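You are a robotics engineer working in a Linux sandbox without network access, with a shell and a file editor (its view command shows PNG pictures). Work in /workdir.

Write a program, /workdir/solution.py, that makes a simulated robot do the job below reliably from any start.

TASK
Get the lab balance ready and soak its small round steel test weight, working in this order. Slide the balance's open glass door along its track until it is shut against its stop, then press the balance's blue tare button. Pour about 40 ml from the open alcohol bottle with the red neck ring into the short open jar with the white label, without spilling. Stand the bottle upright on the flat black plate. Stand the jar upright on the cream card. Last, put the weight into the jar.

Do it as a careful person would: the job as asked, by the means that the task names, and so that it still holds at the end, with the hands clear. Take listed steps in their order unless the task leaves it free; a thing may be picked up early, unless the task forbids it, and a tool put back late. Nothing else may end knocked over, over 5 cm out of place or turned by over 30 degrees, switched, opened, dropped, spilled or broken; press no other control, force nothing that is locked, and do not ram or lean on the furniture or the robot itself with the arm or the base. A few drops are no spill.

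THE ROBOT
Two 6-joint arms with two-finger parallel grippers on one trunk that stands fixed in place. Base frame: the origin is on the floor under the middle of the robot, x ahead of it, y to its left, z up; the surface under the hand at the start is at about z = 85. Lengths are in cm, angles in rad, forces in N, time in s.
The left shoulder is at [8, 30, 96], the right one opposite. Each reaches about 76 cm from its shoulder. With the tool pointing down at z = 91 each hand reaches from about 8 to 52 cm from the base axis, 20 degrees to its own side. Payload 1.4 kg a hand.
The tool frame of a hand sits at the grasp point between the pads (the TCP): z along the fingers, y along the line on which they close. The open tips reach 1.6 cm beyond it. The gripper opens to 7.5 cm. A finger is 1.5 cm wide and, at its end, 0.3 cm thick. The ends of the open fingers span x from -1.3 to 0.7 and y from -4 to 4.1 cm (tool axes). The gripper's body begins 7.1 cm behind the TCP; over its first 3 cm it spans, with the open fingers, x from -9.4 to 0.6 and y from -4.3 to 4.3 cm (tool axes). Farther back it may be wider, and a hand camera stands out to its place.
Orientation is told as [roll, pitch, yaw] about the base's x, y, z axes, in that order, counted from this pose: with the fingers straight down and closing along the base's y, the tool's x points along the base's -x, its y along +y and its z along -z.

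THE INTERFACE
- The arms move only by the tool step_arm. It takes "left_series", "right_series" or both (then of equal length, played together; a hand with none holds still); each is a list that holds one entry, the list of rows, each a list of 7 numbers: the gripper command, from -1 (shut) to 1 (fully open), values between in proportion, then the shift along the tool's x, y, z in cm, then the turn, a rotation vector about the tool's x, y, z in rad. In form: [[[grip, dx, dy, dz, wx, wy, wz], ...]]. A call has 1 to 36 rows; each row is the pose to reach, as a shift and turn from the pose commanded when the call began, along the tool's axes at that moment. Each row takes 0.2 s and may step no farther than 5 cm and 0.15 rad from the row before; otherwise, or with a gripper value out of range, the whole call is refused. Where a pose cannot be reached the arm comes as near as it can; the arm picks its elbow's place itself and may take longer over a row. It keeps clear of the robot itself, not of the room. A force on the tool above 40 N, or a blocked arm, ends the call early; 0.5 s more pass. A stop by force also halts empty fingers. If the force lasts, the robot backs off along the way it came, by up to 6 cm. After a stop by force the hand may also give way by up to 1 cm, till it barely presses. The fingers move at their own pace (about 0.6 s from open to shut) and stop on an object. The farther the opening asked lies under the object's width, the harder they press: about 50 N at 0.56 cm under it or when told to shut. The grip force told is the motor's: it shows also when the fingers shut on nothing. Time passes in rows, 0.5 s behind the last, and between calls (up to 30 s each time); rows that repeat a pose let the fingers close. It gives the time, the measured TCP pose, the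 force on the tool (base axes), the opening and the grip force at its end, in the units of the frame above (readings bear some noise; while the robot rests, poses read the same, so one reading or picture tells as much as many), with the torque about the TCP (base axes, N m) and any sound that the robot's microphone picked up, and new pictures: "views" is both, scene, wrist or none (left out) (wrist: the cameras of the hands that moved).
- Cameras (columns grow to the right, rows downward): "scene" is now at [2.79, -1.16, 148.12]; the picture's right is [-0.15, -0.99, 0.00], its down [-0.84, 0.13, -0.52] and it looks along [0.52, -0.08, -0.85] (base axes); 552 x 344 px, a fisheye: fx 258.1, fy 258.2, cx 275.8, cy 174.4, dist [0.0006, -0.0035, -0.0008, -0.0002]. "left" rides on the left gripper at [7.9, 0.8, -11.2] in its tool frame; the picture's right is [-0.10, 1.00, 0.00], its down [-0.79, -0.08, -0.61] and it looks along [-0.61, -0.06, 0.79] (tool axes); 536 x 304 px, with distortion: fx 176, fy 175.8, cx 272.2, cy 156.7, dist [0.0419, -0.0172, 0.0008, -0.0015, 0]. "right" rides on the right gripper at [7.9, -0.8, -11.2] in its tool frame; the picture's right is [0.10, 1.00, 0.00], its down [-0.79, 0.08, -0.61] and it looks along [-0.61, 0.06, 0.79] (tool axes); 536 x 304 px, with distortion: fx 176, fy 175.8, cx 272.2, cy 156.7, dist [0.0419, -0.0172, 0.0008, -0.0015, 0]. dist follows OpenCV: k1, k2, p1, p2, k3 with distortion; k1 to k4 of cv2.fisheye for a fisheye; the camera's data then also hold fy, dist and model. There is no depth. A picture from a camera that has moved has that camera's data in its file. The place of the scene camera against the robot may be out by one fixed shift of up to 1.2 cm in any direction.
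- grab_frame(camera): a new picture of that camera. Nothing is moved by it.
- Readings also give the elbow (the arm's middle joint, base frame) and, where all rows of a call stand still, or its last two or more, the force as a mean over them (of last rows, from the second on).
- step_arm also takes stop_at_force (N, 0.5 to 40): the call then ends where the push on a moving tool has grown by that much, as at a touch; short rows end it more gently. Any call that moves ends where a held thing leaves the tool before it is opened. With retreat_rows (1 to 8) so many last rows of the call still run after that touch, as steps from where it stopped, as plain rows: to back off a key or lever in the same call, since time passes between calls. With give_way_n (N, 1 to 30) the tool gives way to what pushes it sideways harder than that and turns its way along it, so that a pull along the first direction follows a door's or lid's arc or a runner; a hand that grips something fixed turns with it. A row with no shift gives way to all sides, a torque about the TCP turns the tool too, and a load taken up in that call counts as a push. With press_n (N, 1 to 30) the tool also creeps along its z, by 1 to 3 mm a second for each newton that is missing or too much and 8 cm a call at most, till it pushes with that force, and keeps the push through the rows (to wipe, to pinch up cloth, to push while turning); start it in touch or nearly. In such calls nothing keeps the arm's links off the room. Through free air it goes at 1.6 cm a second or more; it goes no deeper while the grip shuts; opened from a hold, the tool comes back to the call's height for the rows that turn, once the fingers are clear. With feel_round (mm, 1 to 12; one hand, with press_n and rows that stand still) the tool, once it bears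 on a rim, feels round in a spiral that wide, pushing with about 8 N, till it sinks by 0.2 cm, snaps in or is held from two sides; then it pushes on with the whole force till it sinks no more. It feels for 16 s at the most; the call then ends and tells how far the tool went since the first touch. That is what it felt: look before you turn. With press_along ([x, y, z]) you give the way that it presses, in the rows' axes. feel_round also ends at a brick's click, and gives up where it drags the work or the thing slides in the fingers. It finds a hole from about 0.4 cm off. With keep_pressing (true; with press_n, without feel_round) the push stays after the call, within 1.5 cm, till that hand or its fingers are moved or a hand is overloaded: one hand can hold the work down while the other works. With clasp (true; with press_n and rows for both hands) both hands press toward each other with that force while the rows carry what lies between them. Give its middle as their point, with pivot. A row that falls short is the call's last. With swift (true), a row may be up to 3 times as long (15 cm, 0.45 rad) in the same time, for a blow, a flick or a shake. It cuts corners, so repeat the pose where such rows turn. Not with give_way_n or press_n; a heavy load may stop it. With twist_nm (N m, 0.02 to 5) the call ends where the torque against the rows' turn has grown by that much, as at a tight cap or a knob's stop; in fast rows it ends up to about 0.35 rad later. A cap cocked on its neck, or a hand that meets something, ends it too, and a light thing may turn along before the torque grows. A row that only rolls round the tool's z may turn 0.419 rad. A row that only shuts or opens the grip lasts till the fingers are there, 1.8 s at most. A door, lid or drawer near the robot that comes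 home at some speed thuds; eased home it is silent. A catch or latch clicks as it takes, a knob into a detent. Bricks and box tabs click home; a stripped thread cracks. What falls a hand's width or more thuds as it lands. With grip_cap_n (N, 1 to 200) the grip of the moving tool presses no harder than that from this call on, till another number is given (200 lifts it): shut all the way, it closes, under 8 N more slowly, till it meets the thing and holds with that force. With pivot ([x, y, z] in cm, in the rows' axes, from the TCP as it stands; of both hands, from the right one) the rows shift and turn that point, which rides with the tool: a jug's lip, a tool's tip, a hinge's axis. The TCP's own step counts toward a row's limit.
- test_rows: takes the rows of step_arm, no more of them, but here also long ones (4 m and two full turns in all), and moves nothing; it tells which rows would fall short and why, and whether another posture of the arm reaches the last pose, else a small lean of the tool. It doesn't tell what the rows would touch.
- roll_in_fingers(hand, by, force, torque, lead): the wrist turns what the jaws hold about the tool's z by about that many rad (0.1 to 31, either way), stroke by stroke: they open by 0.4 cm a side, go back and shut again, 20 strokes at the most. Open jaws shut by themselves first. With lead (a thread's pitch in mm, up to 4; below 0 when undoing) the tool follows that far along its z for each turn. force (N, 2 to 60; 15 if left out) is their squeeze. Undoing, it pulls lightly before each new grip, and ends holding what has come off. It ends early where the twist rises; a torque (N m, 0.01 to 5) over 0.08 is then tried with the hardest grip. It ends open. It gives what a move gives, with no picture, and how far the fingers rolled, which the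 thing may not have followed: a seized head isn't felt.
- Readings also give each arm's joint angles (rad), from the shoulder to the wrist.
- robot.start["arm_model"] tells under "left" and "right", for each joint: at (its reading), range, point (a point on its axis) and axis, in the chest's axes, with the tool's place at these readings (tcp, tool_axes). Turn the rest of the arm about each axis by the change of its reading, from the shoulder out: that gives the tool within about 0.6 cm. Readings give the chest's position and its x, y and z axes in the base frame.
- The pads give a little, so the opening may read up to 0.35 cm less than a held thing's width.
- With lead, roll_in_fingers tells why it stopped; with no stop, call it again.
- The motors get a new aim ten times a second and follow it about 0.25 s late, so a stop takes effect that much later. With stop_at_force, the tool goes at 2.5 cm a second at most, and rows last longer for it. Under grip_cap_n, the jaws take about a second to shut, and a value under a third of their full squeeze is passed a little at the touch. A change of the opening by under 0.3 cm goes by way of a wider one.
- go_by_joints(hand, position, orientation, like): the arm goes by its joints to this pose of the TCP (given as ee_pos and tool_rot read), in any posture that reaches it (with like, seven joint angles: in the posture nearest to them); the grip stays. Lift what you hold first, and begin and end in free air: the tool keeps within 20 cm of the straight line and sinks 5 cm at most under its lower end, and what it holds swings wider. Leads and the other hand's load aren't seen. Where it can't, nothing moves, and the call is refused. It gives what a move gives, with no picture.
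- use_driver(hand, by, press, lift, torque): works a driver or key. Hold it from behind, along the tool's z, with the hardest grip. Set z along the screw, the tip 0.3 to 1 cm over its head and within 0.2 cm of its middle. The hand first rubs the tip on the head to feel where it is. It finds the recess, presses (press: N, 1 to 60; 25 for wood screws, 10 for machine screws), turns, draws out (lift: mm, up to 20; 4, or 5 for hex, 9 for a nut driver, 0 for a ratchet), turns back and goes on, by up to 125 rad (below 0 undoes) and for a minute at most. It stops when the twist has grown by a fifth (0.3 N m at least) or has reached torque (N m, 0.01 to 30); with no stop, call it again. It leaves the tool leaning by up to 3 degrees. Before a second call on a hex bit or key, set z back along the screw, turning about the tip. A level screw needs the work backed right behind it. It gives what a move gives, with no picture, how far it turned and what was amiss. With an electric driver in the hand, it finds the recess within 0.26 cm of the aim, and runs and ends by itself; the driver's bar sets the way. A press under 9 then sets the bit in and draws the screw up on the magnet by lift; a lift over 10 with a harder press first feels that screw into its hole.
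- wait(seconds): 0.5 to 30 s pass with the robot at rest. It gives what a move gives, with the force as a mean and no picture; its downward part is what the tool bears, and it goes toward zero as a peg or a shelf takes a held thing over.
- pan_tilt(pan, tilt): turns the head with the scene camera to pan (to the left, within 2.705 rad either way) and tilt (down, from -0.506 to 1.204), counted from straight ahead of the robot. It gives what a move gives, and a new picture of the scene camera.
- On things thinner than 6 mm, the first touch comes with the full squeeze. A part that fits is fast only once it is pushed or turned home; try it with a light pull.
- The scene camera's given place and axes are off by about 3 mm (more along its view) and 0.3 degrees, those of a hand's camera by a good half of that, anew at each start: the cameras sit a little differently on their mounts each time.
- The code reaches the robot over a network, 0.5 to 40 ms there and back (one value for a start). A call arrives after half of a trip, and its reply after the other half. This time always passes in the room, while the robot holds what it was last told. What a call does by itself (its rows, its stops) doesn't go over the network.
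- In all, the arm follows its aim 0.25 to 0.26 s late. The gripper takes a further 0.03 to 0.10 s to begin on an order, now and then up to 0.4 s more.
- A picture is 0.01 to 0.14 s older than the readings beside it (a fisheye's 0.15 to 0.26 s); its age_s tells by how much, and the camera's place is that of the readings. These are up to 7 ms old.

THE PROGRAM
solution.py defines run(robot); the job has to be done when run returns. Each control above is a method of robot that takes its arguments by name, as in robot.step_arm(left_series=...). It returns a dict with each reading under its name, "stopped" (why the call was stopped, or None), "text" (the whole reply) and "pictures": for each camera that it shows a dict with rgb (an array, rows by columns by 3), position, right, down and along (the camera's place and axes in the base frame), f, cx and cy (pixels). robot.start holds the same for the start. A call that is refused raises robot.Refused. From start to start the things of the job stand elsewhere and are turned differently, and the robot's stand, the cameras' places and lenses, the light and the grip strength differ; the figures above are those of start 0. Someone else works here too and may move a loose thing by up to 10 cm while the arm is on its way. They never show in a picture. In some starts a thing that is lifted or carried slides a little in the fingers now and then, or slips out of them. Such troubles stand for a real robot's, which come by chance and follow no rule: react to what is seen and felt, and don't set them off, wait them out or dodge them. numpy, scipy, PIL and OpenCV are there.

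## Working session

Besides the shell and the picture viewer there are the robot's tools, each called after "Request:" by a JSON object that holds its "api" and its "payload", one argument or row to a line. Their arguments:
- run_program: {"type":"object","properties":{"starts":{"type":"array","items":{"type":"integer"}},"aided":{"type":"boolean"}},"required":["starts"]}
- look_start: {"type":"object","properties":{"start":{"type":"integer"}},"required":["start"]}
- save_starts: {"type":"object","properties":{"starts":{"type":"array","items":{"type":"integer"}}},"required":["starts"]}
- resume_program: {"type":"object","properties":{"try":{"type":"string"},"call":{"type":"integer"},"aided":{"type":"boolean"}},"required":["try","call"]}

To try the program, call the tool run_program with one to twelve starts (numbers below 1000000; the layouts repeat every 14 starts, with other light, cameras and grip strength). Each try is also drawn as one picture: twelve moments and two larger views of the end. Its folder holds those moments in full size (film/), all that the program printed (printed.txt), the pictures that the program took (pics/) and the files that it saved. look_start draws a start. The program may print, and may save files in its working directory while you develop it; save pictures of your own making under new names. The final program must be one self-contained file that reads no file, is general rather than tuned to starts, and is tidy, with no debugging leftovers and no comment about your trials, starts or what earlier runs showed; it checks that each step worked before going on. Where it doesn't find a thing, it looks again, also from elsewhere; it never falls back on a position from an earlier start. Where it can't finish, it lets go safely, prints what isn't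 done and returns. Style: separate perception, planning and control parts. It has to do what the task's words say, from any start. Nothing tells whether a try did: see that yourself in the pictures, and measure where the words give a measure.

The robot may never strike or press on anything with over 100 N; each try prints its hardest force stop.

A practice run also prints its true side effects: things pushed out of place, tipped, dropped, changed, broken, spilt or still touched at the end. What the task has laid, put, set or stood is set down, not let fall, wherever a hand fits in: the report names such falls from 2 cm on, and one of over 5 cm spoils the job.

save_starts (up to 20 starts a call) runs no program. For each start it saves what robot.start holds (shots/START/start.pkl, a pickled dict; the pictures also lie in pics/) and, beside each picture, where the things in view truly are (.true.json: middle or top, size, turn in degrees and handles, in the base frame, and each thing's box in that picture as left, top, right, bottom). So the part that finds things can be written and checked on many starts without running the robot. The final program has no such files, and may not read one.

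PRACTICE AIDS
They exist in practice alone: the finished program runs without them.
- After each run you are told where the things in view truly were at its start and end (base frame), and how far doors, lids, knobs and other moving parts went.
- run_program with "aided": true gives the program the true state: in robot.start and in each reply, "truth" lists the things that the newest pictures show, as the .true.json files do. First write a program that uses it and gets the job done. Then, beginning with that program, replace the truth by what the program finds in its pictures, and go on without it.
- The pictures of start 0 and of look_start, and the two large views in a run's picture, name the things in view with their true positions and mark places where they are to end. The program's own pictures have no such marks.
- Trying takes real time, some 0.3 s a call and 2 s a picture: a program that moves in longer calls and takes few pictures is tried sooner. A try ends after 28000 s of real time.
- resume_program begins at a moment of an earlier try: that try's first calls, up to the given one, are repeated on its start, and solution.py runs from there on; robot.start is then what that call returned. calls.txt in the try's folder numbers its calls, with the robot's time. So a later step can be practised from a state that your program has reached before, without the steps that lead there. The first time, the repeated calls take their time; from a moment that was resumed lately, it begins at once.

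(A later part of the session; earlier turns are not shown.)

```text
truly, at the end (base frame, cm): lab balance side door middle [70.1, 0.9, 104.2], slid to 10.8 (shut 0.0, open 10.8); lab balance tare button middle [62.4, 22.6, 91.1], slid to -0.0 (shut 0.0, open 0.2); alcohol bottle middle [45.5, -21.2, 91.7], turned 52.0 degrees; nozzle tip jar middle [45.1, 5.8, 89.4], turned -112.0 degrees; black shim plate middle [45.4, -20.8, 85.1], turned -138.0 degrees; lot card middle [45.1, 5.7, 85.0], turned 50.0 degrees; test weight middle [44.9, 5.0, 87.2], turned 63.0 degrees; nozzle tip middle [50.0, -46.0, 86.5], turned -90.0 degrees; nozzle tip middle [50.0, -43.0, 86.5], turned -90.0 degrees; nozzle tip middle [50.0, -40.0, 86.5], turned -90.0 degrees; nozzle tip middle [50.0, -37.0, 86.5], turned -90.0 degrees; pre-inked stamp middle [50.0, 70.0, 88.7], turned -90.0 degrees
truly, parts that move: lab balance side door slides from 0 (shut) to 108 (open) mm: 108 at the start, 108 to 108 on the way, 108 at the end; white print button slides from 0 (shut) to 4 (open) mm: -0 at the start, -0 to -0 on the way, -0 at the end; lab balance tare button slides from 0 (shut) to 2 (open) mm: -0 at the start, -0 to -0 on the way, -0 at the end; printer power switch turns from 0 (shut) to 90 (open) degrees: 90 at the start, 90 to 90 on the way, 90 at the end; curing box drawer slides from 0 (shut) to 160 (open) mm: 0 at the start, 0 to 0 on the way, 0 at the end
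115   find weight scene True [49.57 12.35 85.  ] [47.24 12.12 85.  ] 0.0 [0.84 1.  ]
recovered
toppled [([47.1, 12.5, 86.2], 90)] jar [([45.1, 5.9, 89.4], 0)] [47.2 12.1 85. ]
118   find weight left True [47.21 12.14 85.  ] [48.91 12.38 86.2 ] 1.2 [0.81 1.  ]
118   INSPECT True [ 47.42  12.24 185.34] [([47.1, 12.5, 86.2], 98.0, 90)]
147   INSPECT True [ 46.34  14.97 159.61] [([45.9, 15.4, 86.2], 69.0, 90)]
169   INSPECT False [47.79 17.83 -0.52] [([47.6, 18.2, 86.8], -136.0, 0)]
188   find weight scene True [50.19 13.58 85.  ] [47.24 13.77 85.  ] 0.0 [0.72 1.  ]
recovered
toppled [([47.1, 14.1, 86.2], 90)] jar [([45.1, 5.9, 89.4], 0)] [47.2 13.8 85. ]
191   find weight left True [47.24 13.79 85.  ] [57.22 12.96 86.2 ] 1.2 [0.82 1.  ]
191   INSPECT True [ 55.83  13.51 158.18] [([55.5, 13.9, 86.2], -112.0, 90)]
210   find weight left True [48.13 19.32 85.  ] [51.22 18.26 86.2 ] 1.2 [0.5 1. ]
210   INSPECT True [ 49.79  18.72 162.41] [([47.9, 19.6, 86.8], 82.0, 0)]
213   find weight left True [51.22 18.26 86.2 ] [48.16 19.34 85.  ] 0.0 [0.7 1. ]
215   find weight left True [48.15 19.31 85.  ] [51.53 18.21 86.2 ] 1.2 [0.44 1.  ]
215   INSPECT True [ 50.13  18.75 158.93] [([47.9, 19.6, 86.8], 82.0, 0)]
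222   find weight left True [51.56 18.19 86.2 ] [48.21 19.34 85.  ] 0.0 [0.67 1.  ]
225   find weight left True [48.2  19.31 85.  ] [51.42 18.21 86.2 ] 1.2 [0.41 1.  ]
225   INSPECT True [ 50.04  18.78 157.66] [([47.9, 19.6, 86.8], 82.0, 0)]
232   find weight left True [51.4  18.17 86.2 ] [48.13 19.26 85.  ] 0.0 [0.63 1.  ]
235   find weight left True [48.12 19.28 85.  ] [49.13 19.14 86.2 ] 1.2 [0.41 1.  ]
235   INSPECT True [ 50.55  18.65 340.97] [([47.9, 19.6, 86.8], 82.0, 0)]
252   INSPECT False [48.18 19.34 -0.05] [([47.9, 19.6, 86.8], 82.0, 0)]
calls 290 pics 105 cpu 162

start 4: the program ran to its end; ended at 544 s after 313 calls; force stops 0; side effects: none; picture: runs/039_start4/film.png
truly, at the start (base frame, cm): lab balance side door middle [75.1, 5.9, 104.2], slid to 10.8 (shut 0.0, open 10.8); alcohol bottle middle [63.8, -10.8, 91.4], turned -30.0 degrees; nozzle tip jar middle [50.5, 32.3, 89.4], turned -52.0 degrees; black shim plate middle [56.5, -4.2, 85.1], turned -155.0 degrees; lot card middle [50.4, 7.2, 85.0], turned 175.0 degrees; nozzle tip middle [55.0, -32.0, 86.5], turned -90.0 degrees; nozzle tip middle [55.0, -35.0, 86.5], turned -90.0 degrees; nozzle tip middle [55.0, -38.0, 86.5], turned -90.0 degrees; nozzle tip middle [55.0, -41.0, 86.5], turned -90.0 degrees; lab beaker middle [61.0, -20.0, 89.7], turned -90.0 degrees; sponge middle [66.0, -36.0, 86.6]; lid middle [80.0, -20.0, 85.8], turned -90.0 degrees; degreaser spray bottle middle [82.0, -42.0, 96.2], turned 110.0 degrees
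truly, at the end (base frame, cm): lab balance side door middle [75.1, 5.9, 104.2], slid to 10.8 (shut 0.0, open 10.8); lab balance tare button middle [67.4, 27.6, 91.1], slid to -0.0 (shut 0.0, open 0.2); alcohol bottle middle [56.7, -4.5, 91.7], turned -29.0 degrees; nozzle tip jar middle [50.4, 7.1, 89.4], turned -80.0 degrees; black shim plate middle [56.5, -4.2, 85.1], turned -155.0 degrees; lot card middle [50.4, 7.2, 85.0], turned 175.0 degrees; test weight middle [50.6, 7.1, 87.2], turned 163.0 degrees; nozzle tip middle [55.0, -41.0, 86.5], turned -90.0 degrees; nozzle tip middle [55.0, -38.0, 86.5], turned -90.0 degrees; nozzle tip middle [55.0, -35.0, 86.5], turned -90.0 degrees
truly, parts that move: lab balance side door slides from 0 (shut) to 108 (open) mm: 108 at the start, 108 to 108 on the way, 108 at the end; lab balance tare button slides from 0 (shut) to 2 (open) mm: -0 at the start, -0 to -0 on the way, -0 at the end; white print button slides from 0 (shut) to 4 (open) mm: -0 at the start, -0 to -0 on the way, -0 at the end; printer power switch turns from 0 (shut) to 90 (open) degrees: 90 at the start, 90 to 90 on the way, 90 at the end; curing box drawer slides from 0 (shut) to 160 (open) mm: 0 at the start, 0 to 0 on the way, 0 at the end
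128   find weight scene True [55.1 14.7 85. ] [54.23 15.03 86.2 ] 1.2 [0.77 1.  ]
recovered
toppled [([52.5, 15.0, 86.2], 90)] jar [([50.6, 7.0, 89.4], 0)] [54.2 15.  86.2]
131   find weight left True [54.22 15.01 86.2 ] [51.52 15.06 86.2 ] 1.2 [0.54 1.  ]
131   INSPECT True [53.02 15.02 -1.85] [([52.5, 15.0, 86.2], -93.0, 90)]
157   find weight left True [54.6 22.4 86.2] [53.58 20.05 86.2 ] 1.2 [0.64 1.  ]
157   INSPECT True [54.16 21.44 67.31] [([54.3, 21.5, 86.2], 155.0, 90)]
191   INSPECT False [51.52 19.6   0.6 ] [([51.2, 19.3, 86.8], 47.0, 0)]
210   find weight scene True [55.12 14.23 85.  ] [52.71 14.1  85.  ] 0.0 [0.75 1.  ]
recovered
toppled [([52.5, 13.8, 86.2], 90)] jar [([50.6, 7.0, 89.4], 0)] [52.7 14.1 85. ]
213   INSPECT True [53.42 14.15  2.92] [([52.5, 13.8, 86.2], -82.0, 90)]
235   find weight left True [50.93 21.14 86.2 ] [51.18 24.45 86.2 ] 1.2 [0.52 1.  ]
235   INSPECT True [ 51.22  22.95 271.86] [([50.9, 22.2, 86.2], 6.0, 90)]
271   INSPECT False [49.93 24.43  1.3 ] [([49.4, 24.1, 86.8], -180.0, 0)]
calls 313 pics 111 cpu 146

start 5: the program ran to its end; ended at 574 s after 308 calls; force stops 0; side effects: none; picture: runs/039_start5/film.png
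truly, at the start (base frame, cm): lab balance side door middle [75.1, -4.1, 104.2], slid to 10.8 (shut 0.0, open 10.8); lab balance tare button middle [67.4, 17.6, 91.1], slid to -0.0 (shut 0.0, open 0.2); alcohol bottle middle [66.3, -16.6, 91.4], turned 157.0 degrees; nozzle tip jar middle [53.7, 11.8, 89.4], turned 158.0 degrees; black shim plate middle [56.2, -20.2, 85.1], turned 154.0 degrees; lot card middle [55.0, 2.0, 85.0], turned -90.0 degrees; test weight middle [49.4, 26.0, 86.8], turned 64.0 degrees; lab beaker middle [61.0, -30.0, 89.7], turned -90.0 degrees; nozzle tip middle [55.0, -48.0, 86.5], turned -90.0 degrees; nozzle tip middle [55.0, -51.0, 86.5], turned -90.0 degrees; sponge middle [66.0, -46.0, 86.6]; curing box cord middle [75.8, 39.4, 85.8]; pre-inked stamp middle [55.0, 65.0, 88.7], turned -90.0 degrees; lid middle [80.0, -30.0, 85.8], turned -90.0 degrees; curing box plug middle [80.8, 35.0, 90.2], turned -90.0 degrees; balance pan middle [78.6, 10.2, 94.3], turned -150.0 degrees
truly, at the end (base frame, cm): lab balance side door middle [75.1, -4.1, 104.2], slid to 10.8 (shut 0.0, open 10.8); lab balance tare button middle [67.4, 17.6, 91.1], slid to -0.0 (shut 0.0, open 0.2); alcohol bottle middle [56.5, -20.3, 91.7], turned 163.0 degrees; nozzle tip jar middle [55.3, 1.8, 89.4], turned 149.0 degrees; black shim plate middle [56.2, -20.2, 85.1], turned 154.0 degrees; lot card middle [55.0, 2.0, 85.0], turned -90.0 degrees; test weight middle [55.7, 1.7, 87.2], turned -19.0 degrees; nozzle tip middle [55.0, -51.0, 86.5], turned -90.0 degrees; nozzle tip middle [55.0, -48.0, 86.5], turned -90.0 degrees; nozzle tip middle [55.0, -45.0, 86.5], turned -90.0 degrees; nozzle tip middle [55.0, -42.0, 86.5], turned -90.0 degrees; pre-inked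 stamp middle [55.0, 65.0, 88.7], turned -90.0 degrees
truly, parts that move: lab balance side door slides from 0 (shut) to 108 (open) mm: 108 at the start, 108 to 108 on the way, 108 at the end; lab balance tare button slides from 0 (shut) to 2 (open) mm: -0 at the start, -0 to -0 on the way, -0 at the end; printer power switch turns from 0 (shut) to 90 (open) degrees: 90 at the start, 90 to 90 on the way, 90 at the end; purple start button slides from 0 (shut) to 4 (open) mm: -0 at the start, -0 to -0 on the way, -0 at the end; curing box drawer slides from 0 (shut) to 160 (open) mm: 0 at the start, 0 to 0 on the way, 0 at the end; white print button slides from 0 (shut) to 4 (open) mm: -0 at the start, -0 to -0 on the way, -0 at the end
104   find weight scene True [53.25  9.92 85.  ] [49.76  7.85 86.2 ] 1.2 [0.77 1.  ]
recovered
toppled [([50.8, 9.0, 86.2], 90)] jar [([55.1, 1.9, 89.4], 0)] [49.8  7.9 86.2]
107   find weight left True [50.04  8.15 86.2 ] [52.16  9.41 86.2 ] 1.2 [0.59 1.  ]
107   INSPECT True [ 50.68   9.21 187.3 ] [([50.8, 9.0, 86.2], 131.0, 90)]
136   INSPECT True [ 53.18  -7.79 206.79] [([53.0, -7.8, 86.2], 115.0, 90)]
166   find weight right True [51.31 -9.98 85.  ] [54.34 -8.76 86.2 ] 1.2 [0.45 1.  ]
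166   INSPECT True [ 52.95  -9.34 202.4 ] [([51.3, -9.9, 86.8], 173.0, 0)]
175   find weight scene True [54.31 -8.81 86.2 ] [ 51.33 -10.09  85.  ] 0.0 [0.97 1.  ]
177   find weight right True [ 51.29 -10.01  85.  ] [54.43 -8.64 86.2 ] 1.2 [0.44 1.  ]
177   INSPECT True [ 53.05  -9.21 202.7 ] [([51.3, -9.9, 86.8], 173.0, 0)]
191   find weight right True [53.82 -9.   86.2 ] [56.87 -7.64 86.2 ] 1.2 [0.62 1.  ]
194   find weight right True [56.84 -7.68 86.2 ] [51.35 -9.97 85.  ] 0.0 [0.7 1. ]
194   INSPECT False [51.35 -9.97 -0.14] [([51.3, -9.9, 86.8], 173.0, 0)]
214   find weight scene True [56.47 -6.44 85.  ] [53.78 -5.63 85.  ] 0.0 [0.73 1.  ]
recovered
toppled [([54.0, -5.4, 86.2], 90)] jar [([55.1, 1.9, 89.4], 0)] [53.8 -5.6 85. ]
217   find weight right True [53.78 -5.62 85.  ] [55.6 -6.3 86.2] 1.2 [0.47 1.  ]
217   INSPECT True [ 54.26  -5.64 153.65] [([54.0, -5.4, 86.2], -119.0, 90)]
253   INSPECT False [52.23 -9.22 -0.71] [([52.2, -9.1, 86.8], -27.0, 0)]
calls 308 pics 111 cpu 167

start 6: the program ran to its end; ended at 500 s after 277 calls; force stops 0; side effects: none; picture: runs/039_start6/film.png
truly, at the start (base frame, cm): lab balance side door middle [75.1, -4.1, 104.2], slid to 10.8 (shut 0.0, open 10.8); lab balance tare button middle [67.4, 17.6, 91.1], slid to -0.0 (shut 0.0, open 0.2); alcohol bottle middle [60.1, -12.3, 91.4], turned -18.0 degrees; nozzle tip jar middle [53.1, 12.0, 89.4], turned 67.0 degrees; black shim plate middle [56.8, -17.3, 85.1], turned 157.0 degrees; lot card middle [49.4, 1.6, 85.0], turned 78.0 degrees; test weight middle [55.4, 29.5, 86.8], turned -42.0 degrees; lab beaker middle [61.0, -30.0, 89.7], turned -90.0 degrees; nozzle tip middle [55.0, -48.0, 86.5], turned -90.0 degrees; nozzle tip middle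 [55.0, -51.0, 86.5], turned -90.0 degrees; sponge middle [66.0, -46.0, 86.6]; curing box cord middle [75.8, 39.4, 85.8]; pre-inked stamp middle [55.0, 65.0, 88.7], turned -90.0 degrees; lid middle [80.0, -30.0, 85.8], turned -90.0 degrees; curing box plug middle [80.8, 35.0, 90.2], turned -90.0 degrees; balance pan middle [78.6, 10.2, 94.3], turned -150.0 degrees
truly, at the end (base frame, cm): lab balance side door middle [75.1, -4.1, 104.2], slid to 10.8 (shut 0.0, open 10.8); lab balance tare button middle [67.4, 17.6, 91.1], slid to -0.0 (shut 0.0, open 0.2); alcohol bottle middle [57.1, -17.8, 91.7], turned -24.0 degrees; nozzle tip jar middle [49.3, 1.7, 89.4], turned 55.0 degrees; black shim plate middle [56.7, -17.4, 85.1], turned 157.0 degrees; lot card middle [49.4, 1.6, 85.0], turned 78.0 degrees; test weight middle [49.2, 1.8, 87.2], turned 102.0 degrees; nozzle tip middle [55.0, -51.0, 86.5], turned -90.0 degrees; nozzle tip middle [55.0, -48.0, 86.5], turned -90.0 degrees; nozzle tip middle [55.0, -45.0, 86.5], turned -90.0 degrees; nozzle tip middle [55.0, -42.0, 86.5], turned -90.0 degrees; pre-inked stamp middle [55.0, 65.0, 88.7], turned -90.0 degrees
truly, parts that move: lab balance side door slides from 0 (shut) to 108 (open) mm: 108 at the start, 108 to 108 on the way, 108 at the end; lab balance tare button slides from 0 (shut) to 2 (open) mm: -0 at the start, -0 to -0 on the way, -0 at the end; printer power switch turns from 0 (shut) to 90 (open) degrees: 90 at the start, 90 to 90 on the way, 90 at the end; white print button slides from 0 (shut) to 4 (open) mm: -0 at the start, -0 to -0 on the way, -0 at the end; purple start button slides from 0 (shut) to 4 (open) mm: -0 at the start, -0 to -0 on the way, -0 at the end; curing box drawer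 slides from 0 (shut) to 160 (open) mm: 0 at the start, 0 to 0 on the way, 0 at the end; curing time dial turns from 0 (shut) to 180 (open) degrees: 0 at the start, 0 to 0 on the way, 0 at the end
105   find weight scene True [55.47  5.96 85.  ] [56.24 13.9  86.2 ] 1.2 [0.81 1.  ]
recovered
toppled [([54.5, 14.0, 86.2], 90)] jar [([49.3, 1.7, 89.4], 0)] [56.3 13.8 86.2]
108   find weight left True [56.32 13.7  86.2 ] [53.86 14.29 86.2 ] 1.2 [0.65 1.  ]
108   INSPECT True [ 55.31  13.9  344.9 ] [([54.5, 14.0, 86.2], -103.0, 90)]
135   find weight left True [52.92 18.64 86.2 ] [53.99 20.88 86.2 ] 1.2 [0.57 1.  ]
135   INSPECT True [ 53.35  19.52 244.9 ] [([53.1, 19.1, 86.2], -27.0, 90)]
157   INSPECT False [53.05 21.19  1.86] [([52.7, 21.1, 86.8], 71.0, 0)]
175   find weight scene True [54.54  9.77 85.  ] [51.52 10.08 85.  ] 0.0 [0.69 1.  ]
recovered
toppled [([51.2, 10.1, 86.2], 90)] jar [([49.3, 1.7, 89.4], 0)] [51.4 10.1 85. ]
178   find weight left True [51.38 10.14 85.  ] [50.37 10.05 86.2 ] 1.2 [0.6 1. ]
178   INSPECT True [51.87 10.07  0.44] [([51.2, 10.1, 86.2], 88.0, 90)]
208   find weight left True [53.9  20.27 86.2 ] [52.78 17.96 86.2 ] 1.2 [0.55 1.  ]
208   INSPECT True [53.42 19.31 64.6 ] [([53.3, 19.4, 86.2], -28.0, 90)]
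240   INSPECT False [51.78 22.25  0.2 ] [([51.4, 22.2, 86.8], 125.0, 0)]
calls 277 pics 99 cpu 135

start 7: the program ran to its end; ended at 820 s after 422 calls; force stops 0; side effects: none; picture: runs/039_start7/film.png
truly, at the start (base frame, cm): lab balance side door middle [75.1, -14.1, 104.2], slid to 10.8 (shut 0.0, open 10.8); lab balance tare button middle [67.4, 7.6, 91.1], slid to -0.0 (shut 0.0, open 0.2); alcohol bottle middle [59.5, -27.9, 91.4], turned 87.0 degrees; nozzle tip jar middle [48.1, 3.0, 89.4], turned -170.0 degrees; black shim plate middle [50.1, -29.6, 85.1], turned 47.0 degrees; lot card middle [51.3, -14.5, 85.0], turned -106.0 degrees; test weight middle [51.2, 16.9, 86.8], turned 105.0 degrees; lab beaker middle [61.0, -40.0, 89.7], turned -90.0 degrees; nozzle tip middle [55.0, -52.0, 86.5], turned -90.0 degrees; nozzle tip middle [55.0, -55.0, 86.5], turned -90.0 degrees; pre-inked stamp middle [55.0, 55.0, 88.7], turned -90.0 degrees; nozzle tip middle [55.0, -58.0, 86.5], turned -90.0 degrees; nozzle tip middle [55.0, -61.0, 86.5], turned -90.0 degrees; curing box cord middle [75.8, 29.4, 85.8]; sponge middle [66.0, -56.0, 86.6]; curing box plug middle [80.8, 25.0, 90.2], turned -90.0 degrees
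truly, at the end (base frame, cm): lab balance side door middle [75.1, -14.1, 104.2], slid to 10.8 (shut 0.0, open 10.8); alcohol bottle middle [50.4, -29.7, 91.7], turned 85.0 degrees; nozzle tip jar middle [51.6, -14.8, 89.4], turned 177.0 degrees; black shim plate middle [50.1, -29.6, 85.1], turned 47.0 degrees; lot card middle [51.3, -14.5, 85.0], turned -106.0 degrees; test weight middle [51.5, -14.9, 87.2], turned -89.0 degrees; pre-inked stamp middle [55.0, 55.0, 88.7], turned -90.0 degrees; nozzle tip middle [55.0, -52.0, 86.5], turned -90.0 degrees
truly, parts that move: lab balance side door slides from 0 (shut) to 108 (open) mm: 108 at the start, 108 to 108 on the way, 108 at the end; lab balance tare button slides from 0 (shut) to 2 (open) mm: -0 at the start, -0 to -0 on the way, -0 at the end; printer power switch turns from 0 (shut) to 90 (open) degrees: 90 at the start, 90 to 90 on the way, 90 at the end; purple start button slides from 0 (shut) to 4 (open) mm: -0 at the start, -0 to -0 on the way, -0 at the end; curing box drawer slides from 0 (shut) to 160 (open) mm: 0 at the start, 0 to 0 on the way, 0 at the end; white print button slides from 0 (shut) to 4 (open) mm: -0 at the start, -0 to -0 on the way, -0 at the end
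 93   find weight left True [50.99 17.02 85.  ] [58.18 16.26 85.  ] 0.0 [0.73 1.  ]
 95   INSPECT False [58.13 16.28 -0.35] [([58.4, 16.1, 86.8], 100.0, 0)]
119   find weight scene True [52.68 -6.63 85.  ] [50.39 -7.73 85.  ] 0.0 [0.72 1.  ]
recovered
toppled [([50.5, -7.9, 86.2], 90)] jar [([51.5, -14.8, 89.4], 0)] [50.4 -7.7 85. ]
127   find weight right True [50.41 -7.75 85.  ] [49.23 -8.32 86.2 ] 1.2 [0.54 1.  ]
127   INSPECT True [50.59 -7.68 25.34] [([50.5, -7.9, 86.2], 113.0, 90)]
169   find weight left True [50.43  8.65 86.2 ] [49.14  9.5  86.2 ] 1.2 [0.46 1.  ]
169   INSPECT True [ 49.57   8.06 286.57] [([50.7, 7.9, 86.2], -13.0, 90)]
218   find weight right True [49.21 -5.6  85.  ] [50.84 -5.25 86.2 ] 1.2 [0.43 1.  ]
218   INSPECT True [52.34 -5.27 -0.86] [([49.6, -5.9, 86.8], 63.0, 169)]
221   find weight right True [50.84 -5.26 86.2 ] [49.82 -5.86 85.  ] 0.0 [0.57 1.  ]
223   find weight right True [49.81 -5.85 85.  ] [50.68 -5.23 86.2 ] 1.2 [0.43 1.  ]
223   INSPECT True [52.18 -5.17  1.97] [([49.6, -5.9, 86.8], 62.0, 169)]
226   find weight right True [50.68 -5.23 86.2 ] [49.77 -5.76 85.  ] 0.0 [0.58 1.  ]
228   INSPECT True [51.94 -5.28 -0.87] [([49.6, -5.8, 86.8], 62.0, 169)]
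243   find weight right True [50.43 -5.46 86.2 ] [44.8  -6.25 86.2 ] 1.2 [0.84 1.  ]
243   INSPECT True [46.28 -6.    9.57] [([46.9, -6.0, 86.2], 99.0, 89)]
280   INSPECT True [ 50.91   8.95 261.31] [([51.2, 8.7, 86.2], -11.0, 90)]
318   INSPECT False [50.88 -1.43  2.  ] [([51.2, -1.5, 86.8], 93.0, 0)]
335   find weight scene True [55.22 -8.37 85.  ] [53.06 -8.05 85.  ] 0.0 [0.84 1.  ]
recovered
toppled [([53.4, -8.1, 86.2], 90)] jar [([51.6, -14.8, 89.4], 0)] [53.  -8.1 85. ]
338   find weight left True [53.04 -8.06 85.  ] [54.81 -7.98 86.2 ] 1.2 [0.65 1.  ]
338   INSPECT True [ 53.31  -7.98 179.95] [([53.4, -8.1, 86.2], 91.0, 90)]
374   INSPECT False [51.21  7.41 -1.04] [([51.5, 7.4, 86.8], -69.0, 0)]
calls 422 pics 155 cpu 250

start 8: the program ran to its end; ended at 485 s after 274 calls; force stops 0; side effects: none; picture: runs/039_start8/film.png
truly, at the start (base frame, cm): lab balance side door middle [75.1, 0.9, 104.2], slid to 10.8 (shut 0.0, open 10.8); alcohol bottle middle [65.8, -11.1, 91.4], turned -122.0 degrees; nozzle tip jar middle [53.9, 18.6, 89.4], turned -47.0 degrees; black shim plate middle [50.7, -13.8, 85.1], turned -32.0 degrees; lot card middle [50.1, 7.3, 85.0], turned -157.0 degrees; lab beaker middle [61.0, -25.0, 89.7], turned -90.0 degrees; nozzle tip middle [55.0, -46.0, 86.5], turned -90.0 degrees; sponge middle [66.0, -41.0, 86.6]; curing box cord middle [75.8, 44.4, 85.8]; lid middle [80.0, -25.0, 85.8], turned -90.0 degrees; curing box plug middle [80.8, 40.0, 90.2], turned -90.0 degrees; balance pan middle [78.6, 15.2, 94.3], turned -150.0 degrees; pre-inked stamp middle [55.0, 70.0, 88.7], turned -90.0 degrees; lab balance middle [77.3, 17.5, 100.5], turned -150.0 degrees
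truly, at the end (base frame, cm): lab balance side door middle [75.1, 0.9, 104.2], slid to 10.8 (shut 0.0, open 10.8); lab balance tare button middle [67.4, 22.6, 91.1], slid to -0.0 (shut 0.0, open 0.2); alcohol bottle middle [51.2, -13.6, 91.7], turned -113.0 degrees; nozzle tip jar middle [49.8, 7.4, 89.4], turned -61.0 degrees; black shim plate middle [50.7, -13.8, 85.1], turned -32.0 degrees; lot card middle [50.1, 7.3, 85.0], turned -157.0 degrees; test weight middle [50.1, 7.2, 87.2], turned 71.0 degrees; nozzle tip middle [55.0, -46.0, 86.5], turned -90.0 degrees; nozzle tip middle [55.0, -43.0, 86.5], turned -90.0 degrees; nozzle tip middle [55.0, -40.0, 86.5], turned -90.0 degrees; nozzle tip middle [55.0, -37.0, 86.5], turned -90.0 degrees; pre-inked stamp middle [55.0, 70.0, 88.7], turned -90.0 degrees
truly, parts that move: lab balance side door slides from 0 (shut) to 108 (open) mm: 108 at the start, 108 to 108 on the way, 108 at the end; white print button slides from 0 (shut) to 4 (open) mm: -0 at the start, -0 to -0 on the way, -0 at the end; printer power switch turns from 0 (shut) to 90 (open) degrees: 90 at the start, 90 to 90 on the way, 90 at the end; lab balance tare button slides from 0 (shut) to 2 (open) mm: -0 at the start, -0 to -0 on the way, -0 at the end; curing box drawer slides from 0 (shut) to 160 (open) mm: 0 at the start, 0 to 0 on the way, 0 at the end
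130   find weight scene True [54.63 14.47 85.  ] [52.49 14.41 85.  ] 0.0 [0.61 1.  ]
recovered
toppled [([51.6, 14.2, 86.2], 90)] jar [([50.0, 7.2, 89.4], 0)] [52.5 14.4 85. ]
133   find weight left True [52.48 14.41 85.  ] [51.34 14.43 86.2 ] 1.2 [0.76 1.  ]
133   INSPECT True [52.83 14.55  4.34] [([51.6, 14.2, 86.2], -85.0, 90)]
155   find weight left True [54.09 22.   86.2 ] [52.97 19.68 86.2 ] 1.2 [0.66 1.  ]
155   INSPECT True [53.59 21.05 65.78] [([53.1, 20.8, 86.2], 155.0, 90)]
188   INSPECT False [51.25 23.64  0.73] [([50.4, 23.3, 86.8], 3.0, 0)]
211   find weight scene True [55.11 14.95 85.  ] [52.02 15.47 85.  ] 0.0 [0.73 1.  ]
recovered
toppled [([51.4, 15.1, 86.2], 90)] jar [([50.0, 7.2, 89.4], 0)] [52.  15.5 85. ]
214   find weight left True [52.02 15.47 85.  ] [53.79 15.54 86.2 ] 1.2 [0.81 1.  ]
214   INSPECT True [ 52.29  15.44 183.83] [([51.4, 15.1, 86.2], -85.0, 90)]
239   INSPECT False [53.58 24.63  0.99] [([52.8, 24.3, 86.8], 90.0, 0)]
calls 274 pics 95 cpu 123

start 9: the program ran to its end; ended at 485 s after 269 calls; force stops 0; side effects: none; picture: runs/039_start9/film.png
truly, at the start (base frame, cm): lab balance side door middle [70.1, 0.9, 104.2], slid to 10.8 (shut 0.0, open 10.8); alcohol bottle middle [60.2, -9.1, 91.4], turned -13.0 degrees; nozzle tip jar middle [50.3, 20.7, 89.4], turned 7.0 degrees; black shim plate middle [58.7, -3.0, 85.1], turned -155.0 degrees; lot card middle [45.7, 9.3, 85.0], turned -4.0 degrees; test weight middle [50.8, 32.0, 86.8], turned -88.0 degrees; nozzle tip middle [50.0, -43.0, 86.5], turned -90.0 degrees; lab beaker middle [56.0, -25.0, 89.7], turned -90.0 degrees; nozzle tip middle [50.0, -46.0, 86.5], turned -90.0 degrees; sponge middle [61.0, -41.0, 86.6]; curing box cord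 middle [70.8, 44.4, 85.8]; lid middle [75.0, -25.0, 85.8], turned -90.0 degrees; curing box plug middle [75.8, 40.0, 90.2], turned -90.0 degrees; balance pan middle [73.6, 15.2, 94.3], turned -150.0 degrees; lab balance middle [72.3, 17.5, 100.5], turned -150.0 degrees; degreaser spray bottle middle [77.0, -47.0, 96.2], turned 110.0 degrees
truly, at the end (base frame, cm): lab balance side door middle [70.1, 0.9, 104.2], slid to 10.8 (shut 0.0, open 10.8); lab balance tare button middle [62.4, 22.6, 91.1], slid to -0.0 (shut 0.0, open 0.2); alcohol bottle middle [59.2, -2.9, 91.7], turned -24.0 degrees; nozzle tip jar middle [45.4, 9.4, 89.4], turned -8.0 degrees; black shim plate middle [58.7, -3.0, 85.1], turned -155.0 degrees; lot card middle [45.7, 9.3, 85.0], turned -4.0 degrees; test weight middle [45.8, 8.9, 87.2], turned -55.0 degrees; nozzle tip middle [50.0, -46.0, 86.5], turned -90.0 degrees; nozzle tip middle [50.0, -43.0, 86.5], turned -90.0 degrees; nozzle tip middle [50.0, -40.0, 86.5], turned -90.0 degrees; nozzle tip middle [50.0, -37.0, 86.5], turned -90.0 degrees; pre-inked stamp middle [50.0, 70.0, 88.7], turned -90.0 degrees
truly, parts that move: lab balance side door slides from 0 (shut) to 108 (open) mm: 108 at the start, 108 to 108 on the way, 108 at the end; white print button slides from 0 (shut) to 4 (open) mm: -0 at the start, -0 to -0 on the way, -0 at the end; printer power switch turns from 0 (shut) to 90 (open) degrees: 90 at the start, 90 to 90 on the way, 90 at the end; lab balance tare button slides from 0 (shut) to 2 (open) mm: -0 at the start, -0 to -0 on the way, -0 at the end; curing box drawer slides from 0 (shut) to 160 (open) mm: 0 at the start, 0 to 0 on the way, 0 at the end; purple start button slides from 0 (shut) to 4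 (open) mm: -0 at the start, -0 to -0 on the way, -0 at the end
 16   find bottle right True [61.78 -9.09 85.  ] [59.8  -9.03 85.  ] 0.0 [0.8 1. ]
108   find weight scene True [49.97 16.33 85.  ] [46.59 16.61 85.  ] 0.0 [0.76 1.  ]
recovered
toppled [([46.9, 16.4, 86.2], 90)] jar [([45.6, 9.4, 89.4], 0)] [46.6 16.6 85. ]
111   find weight left True [46.58 16.61 85.  ] [48.46 16.6  86.2 ] 1.2 [0.8 1. ]
111   INSPECT True [ 46.97  16.49 184.23] [([46.9, 16.4, 86.2], -85.0, 90)]
146   INSPECT False [45.16 20.11  0.07] [([45.3, 20.1, 86.8], -62.0, 0)]
167   find weight scene True [50.26 17.16 85.  ] [47.48 16.86 85.  ] 0.0 [0.77 1.  ]
recovered
toppled [([47.8, 16.7, 86.2], 90)] jar [([45.6, 9.4, 89.4], 0)] [47.5 16.9 85. ]
170   INSPECT True [48.3  16.86  3.6 ] [([47.8, 16.7, 86.2], -81.0, 90)]
192   find weight left True [46.3  27.15 86.2 ] [46.11 24.56 86.2 ] 1.2 [0.7 1. ]
192   INSPECT True [46.69 25.94 67.22] [([46.6, 26.1, 86.2], 159.0, 90)]
227   INSPECT False [45.52 24.8   1.77] [([45.4, 24.7, 86.8], -41.0, 0)]
calls 269 pics 94 cpu 130

start 11: the program ran to its end; ended at 531 s after 294 calls; force stops 0; side effects: none; picture: runs/039_start11/film.png
truly, at the start (base frame, cm): lab balance side door middle [75.1, 5.9, 104.2], slid to 10.8 (shut 0.0, open 10.8); alcohol bottle middle [66.1, -10.3, 91.4], turned 131.0 degrees; nozzle tip jar middle [51.0, 25.3, 89.4], turned 151.0 degrees; black shim plate middle [49.0, -12.5, 85.1], turned -36.0 degrees; lot card middle [52.2, 9.5, 85.0], turned 175.0 degrees; test weight middle [50.8, 46.0, 86.8], turned 51.0 degrees; nozzle tip middle [55.0, -32.0, 86.5], turned -90.0 degrees; nozzle tip middle [55.0, -35.0, 86.5], turned -90.0 degrees; nozzle tip middle [55.0, -38.0, 86.5], turned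 -90.0 degrees; nozzle tip middle [55.0, -41.0, 86.5], turned -90.0 degrees; lab beaker middle [61.0, -20.0, 89.7], turned -90.0 degrees; sponge middle [66.0, -36.0, 86.6]; lid middle [80.0, -20.0, 85.8], turned -90.0 degrees; degreaser spray bottle middle [82.0, -42.0, 96.2], turned 110.0 degrees
truly, at the end (base frame, cm): lab balance side door middle [75.1, 5.9, 104.2], slid to 10.8 (shut 0.0, open 10.8); lab balance tare button middle [67.4, 27.6, 91.1], slid to -0.0 (shut 0.0, open 0.2); alcohol bottle middle [49.0, -12.9, 91.7], turned 120.0 degrees; nozzle tip jar middle [51.9, 9.7, 89.4], turned 135.0 degrees; black shim plate middle [49.0, -12.5, 85.1], turned -36.0 degrees; lot card middle [52.2, 9.5, 85.0], turned 175.0 degrees; test weight middle [51.0, 9.6, 87.2], turned -142.0 degrees; nozzle tip middle [55.0, -41.0, 86.5], turned -90.0 degrees; nozzle tip middle [55.0, -38.0, 86.5], turned -90.0 degrees; nozzle tip middle [55.0, -35.0, 86.5], turned -90.0 degrees; nozzle tip middle [55.0, -32.0, 86.5], turned -90.0 degrees
truly, parts that move: lab balance side door slides from 0 (shut) to 108 (open) mm: 108 at the start, 108 to 108 on the way, 108 at the end; lab balance tare button slides from 0 (shut) to 2 (open) mm: -0 at the start, -0 to -0 on the way, -0 at the end; printer power switch turns from 0 (shut) to 90 (open) degrees: 90 at the start, 90 to 90 on the way, 90 at the end; white print button slides from 0 (shut) to 4 (open) mm: -0 at the start, -0 to -0 on the way, -0 at the end; curing box drawer slides from 0 (shut) to 160 (open) mm: 0 at the start, 0 to 0 on the way, 0 at the end; curing time dial turns from 0 (shut) to 180 (open) degrees: 0 at the start, 0 to 0 on the way, 0 at the end
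120   find weight scene True [56.56 17.51 85.  ] [55.72 19.   86.2 ] 1.2 [0.75 1.  ]
recovered
toppled [([54.0, 19.1, 86.2], 90)] jar [([52.1, 9.6, 89.4], 0)] [55.7 19.  86.2]
123   find weight left True [55.7 19.  86.2] [53.2  19.17 86.2 ] 1.2 [0.67 1.  ]
123   INSPECT True [ 54.7   19.05 355.29] [([54.0, 19.1, 86.2], 87.0, 90)]
151   find weight left True [53.33 23.78 86.2 ] [52.3  21.41 86.2 ] 1.2 [0.64 1.  ]
151   INSPECT True [52.93 22.77 65.19] [([53.0, 22.9, 86.2], -24.0, 90)]
184   INSPECT False [51.72 22.9   0.48] [([51.7, 22.9, 86.8], 119.0, 0)]
205   find weight scene True [53.29 16.76 85.  ] [46.51 24.31 85.  ] 0.0 [0.75 1.  ]
recovered
toppled [([46.5, 24.2, 86.2], 90)] jar [([52.1, 9.6, 89.4], 0)] [46.5 24.3 85. ]
208   find weight left True [46.51 24.32 85.  ] [48.01 24.98 86.2 ] 1.2 [0.67 1.  ]
208   INSPECT True [ 46.64  24.36 204.19] [([46.5, 24.2, 86.2], 116.0, 90)]
234   INSPECT False [50.76 25.19  1.16] [([50.7, 25.1, 86.8], -123.0, 0)]
247 !! soak/_dip:2413/travel/_carry stopped in row 8 (left hand): the held thing left the tool; the commanded pose is now the measured one ['stopped in row 8 (left hand): the held thing left the tool;
251   find weight scene True [54.  19.1 85. ] [52.14 24.68 85.  ] 0.0 [0.73 1.  ]
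recovered
254   INSPECT False [52.12 24.66 -2.01] [([52.1, 24.6, 86.8], -125.0, 0)]
calls 294 pics 103 cpu 141

start 12: the program ran to its end; ended at 239 s after 129 calls; force stops 0; side effects: none; picture: runs/039_start12/film.png
truly, at the start (base frame, cm): lab balance side door middle [80.1, -9.1, 104.2], slid to 10.8 (shut 0.0, open 10.8); lab balance tare button middle [72.4, 12.6, 91.1], slid to -0.0 (shut 0.0, open 0.2); alcohol bottle middle [71.2, -21.9, 91.4], turned 10.0 degrees; nozzle tip jar middle [55.4, 14.3, 89.4], turned -89.0 degrees; black shim plate middle [57.9, -22.6, 85.1], turned 172.0 degrees; lot card middle [58.4, -2.8, 85.0], turned -107.0 degrees; test weight middle [61.5, 26.0, 86.8], turned 177.0 degrees; lab beaker middle [66.0, -35.0, 89.7], turned -90.0 degrees; nozzle tip middle [60.0, -50.0, 86.5], turned -90.0 degrees; nozzle tip middle [60.0, -53.0, 86.5], turned -90.0 degrees; nozzle tip middle [60.0, -56.0, 86.5], turned -90.0 degrees; pre-inked stamp middle [60.0, 60.0, 88.7], turned -90.0 degrees; sponge middle [71.0, -51.0, 86.6]; curing box cord middle [80.8, 34.4, 85.8]
truly, at the end (base frame, cm): lab balance side door middle [80.1, -9.1, 104.2], slid to 10.8 (shut 0.0, open 10.8); lab balance tare button middle [72.4, 12.6, 91.1], slid to -0.0 (shut 0.0, open 0.2); alcohol bottle middle [58.4, -22.6, 91.7], turned 19.0 degrees; nozzle tip jar middle [58.2, -2.9, 89.4], turned -105.0 degrees; black shim plate middle [57.9, -22.6, 85.1], turned 172.0 degrees; lot card middle [58.4, -2.8, 85.0], turned -107.0 degrees; test weight middle [56.6, 2.6, 86.2], turned 111.0 degrees; nozzle tip middle [60.0, -50.0, 86.5], turned -90.0 degrees; nozzle tip middle [60.0, -47.0, 86.5], turned -90.0 degrees
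truly, parts that move: lab balance side door slides from 0 (shut) to 108 (open) mm: 108 at the start, 108 to 108 on the way, 108 at the end; lab balance tare button slides from 0 (shut) to 2 (open) mm: -0 at the start, -0 to -0 on the way, -0 at the end; printer power switch turns from 0 (shut) to 90 (open) degrees: 90 at the start, 90 to 90 on the way, 90 at the end; curing box drawer slides from 0 (shut) to 160 (open) mm: 0 at the start, 0 to 0 on the way, 0 at the end; purple start button slides from 0 (shut) to 4 (open) mm: -0 at the start, -0 to -0 on the way, -0 at the end; curing time dial turns from 0 (shut) to 180 (open) degrees: 0 at the start, 0 to 0 on the way, 0 at the end
117   find weight scene True [59.7  4.1 85. ] [56.75  3.   85.  ] 0.0 [0.7 1. ]
recovered
toppled [([56.6, 2.6, 86.2], 90)] jar [([58.2, -2.9, 89.4], 0)] [56.7  3.  85. ]
128   find weight left True [56.75  3.13 85.  ] [58.38  3.36 86.2 ] 1.2 [0.72 1.  ]
128   INSPECT True [ 56.96   2.86 199.18] [([56.6, 2.6, 86.2], 111.0, 90)]
FAILED no hand can take the weight in a way that serves
calls 129 pics 56 cpu 64
```

```bash
cd /workdir; cd dev; export MALLOC_TRIM_THRESHOLD_=1000000000 MALLOC_MMAP_THRESHOLD_=1000000000; python t15.py 039_start3 210 215 225 235; cp /tmp/v.png /tmp/v3.png; python t15.py 039_start5 166 177
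```

```text
210 [([47.9, 19.6, 86.8], 0, 82.0)]
  [51.1 18.3] 0.94 | [51.1 18.3  0. ] q 0.31 sh 1.00 | [ 50.   18.8 160. ] q 0.50 sh 1.00
  [53.1 17.7] 0.75 | [53.1 17.7  0. ] q 0.45 sh 1.00 | [ 51.8  18.4 350. ] q 0.47 sh 1.00
  [48.  19.5] 0.59 | [48.  19.5  0. ] q 0.85 sh 1.00 | [ 49.1  19.  170. ] q 0.52 sh 1.00
215 [([47.9, 19.6, 86.8], 0, 82.0)]
  [51.5 18.1] 0.93 | [51.5 18.1  0. ] q 0.40 sh 1.00 | [ 50.4  18.6 160. ] q 0.44 sh 1.00
  [53.6 17.8] 0.70 | [53.6 17.8  0. ] q 0.33 sh 1.00 | [ 52.3  18.3 350. ] q 0.28 sh 1.00
  [48.  19.5] 0.59 | [48.  19.5  0. ] q 0.90 sh 1.00 | [ 49.3  19.  160. ] q 0.62 sh 1.00
225 [([47.9, 19.6, 86.8], 0, 82.0)]
  [51.4 18.1] 0.94 | [51.4 18.1  0. ] q 0.43 sh 1.00 | [ 50.3  18.6 160. ] q 0.41 sh 1.00
  [53.2 17.6] 0.73 | [53.2 17.6  0. ] q 0.43 sh 1.00 | [ 51.9  18.3 350. ] q 0.35 sh 1.00
  [48.  19.5] 0.58 | [48.  19.5  0. ] q 0.91 sh 1.00 | [ 49.3  19.  160. ] q 0.54 sh 1.00
235 [([47.9, 19.6, 86.8], 0, 82.0)]
  [51.5 18.3] 0.94 | [51.5 18.3  0. ] q 0.39 sh 1.00 | [ 50.6  18.6 340. ] q 0.41 sh 1.00
  [53.1 17.6] 0.73 | [53.1 17.6  0. ] q 0.33 sh 1.00 | [ 51.8  18.3 350. ] q 0.51 sh 1.00
  [48.  19.6] 0.60 | [48.  19.6  0. ] q 0.90 sh 1.00 | [ 49.3  18.9 170. ] q 0.51 sh 1.00
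166 [([51.3, -9.9, 86.8], 0, 173.0)]
  [54.  -8.8] 0.88 | [54.  -8.8  0. ] q 0.29 sh 1.00 | [ 52.7  -9.3 200. ] q 0.45 sh 1.00
  [50.3 -3. ] 0.57 | [50.3 -3.   0. ] q 0.19 sh 1.00 | [ 51.6  -2.3 270. ] q 0.52 sh 1.00
  [ 53.5 -18. ] 0.63 | [ 53.5 -18.    0. ] q 0.22 sh 1.00 | [ 52.8 -18.9 230. ] q 0.40 sh 0.54
177 [([51.3, -9.9, 86.8], 0, 173.0)]
  [54.1 -8.7] 0.86 | [54.1 -8.7  0. ] q 0.32 sh 1.00 | [ 52.8  -9.2 200. ] q 0.44 sh 1.00
  [56.1 -7.5] 0.71 | [56.1 -7.5  0. ] q 0.30 sh 1.00 | [54.8 -8.2 30. ] q 0.40 sh 1.00
  [50.8 -3.5] 0.56 | [50.8 -3.5  0. ] q 0.43 sh 0.93 | [ 51.9  -2.6 130. ] q 0.27 sh 1.00
```

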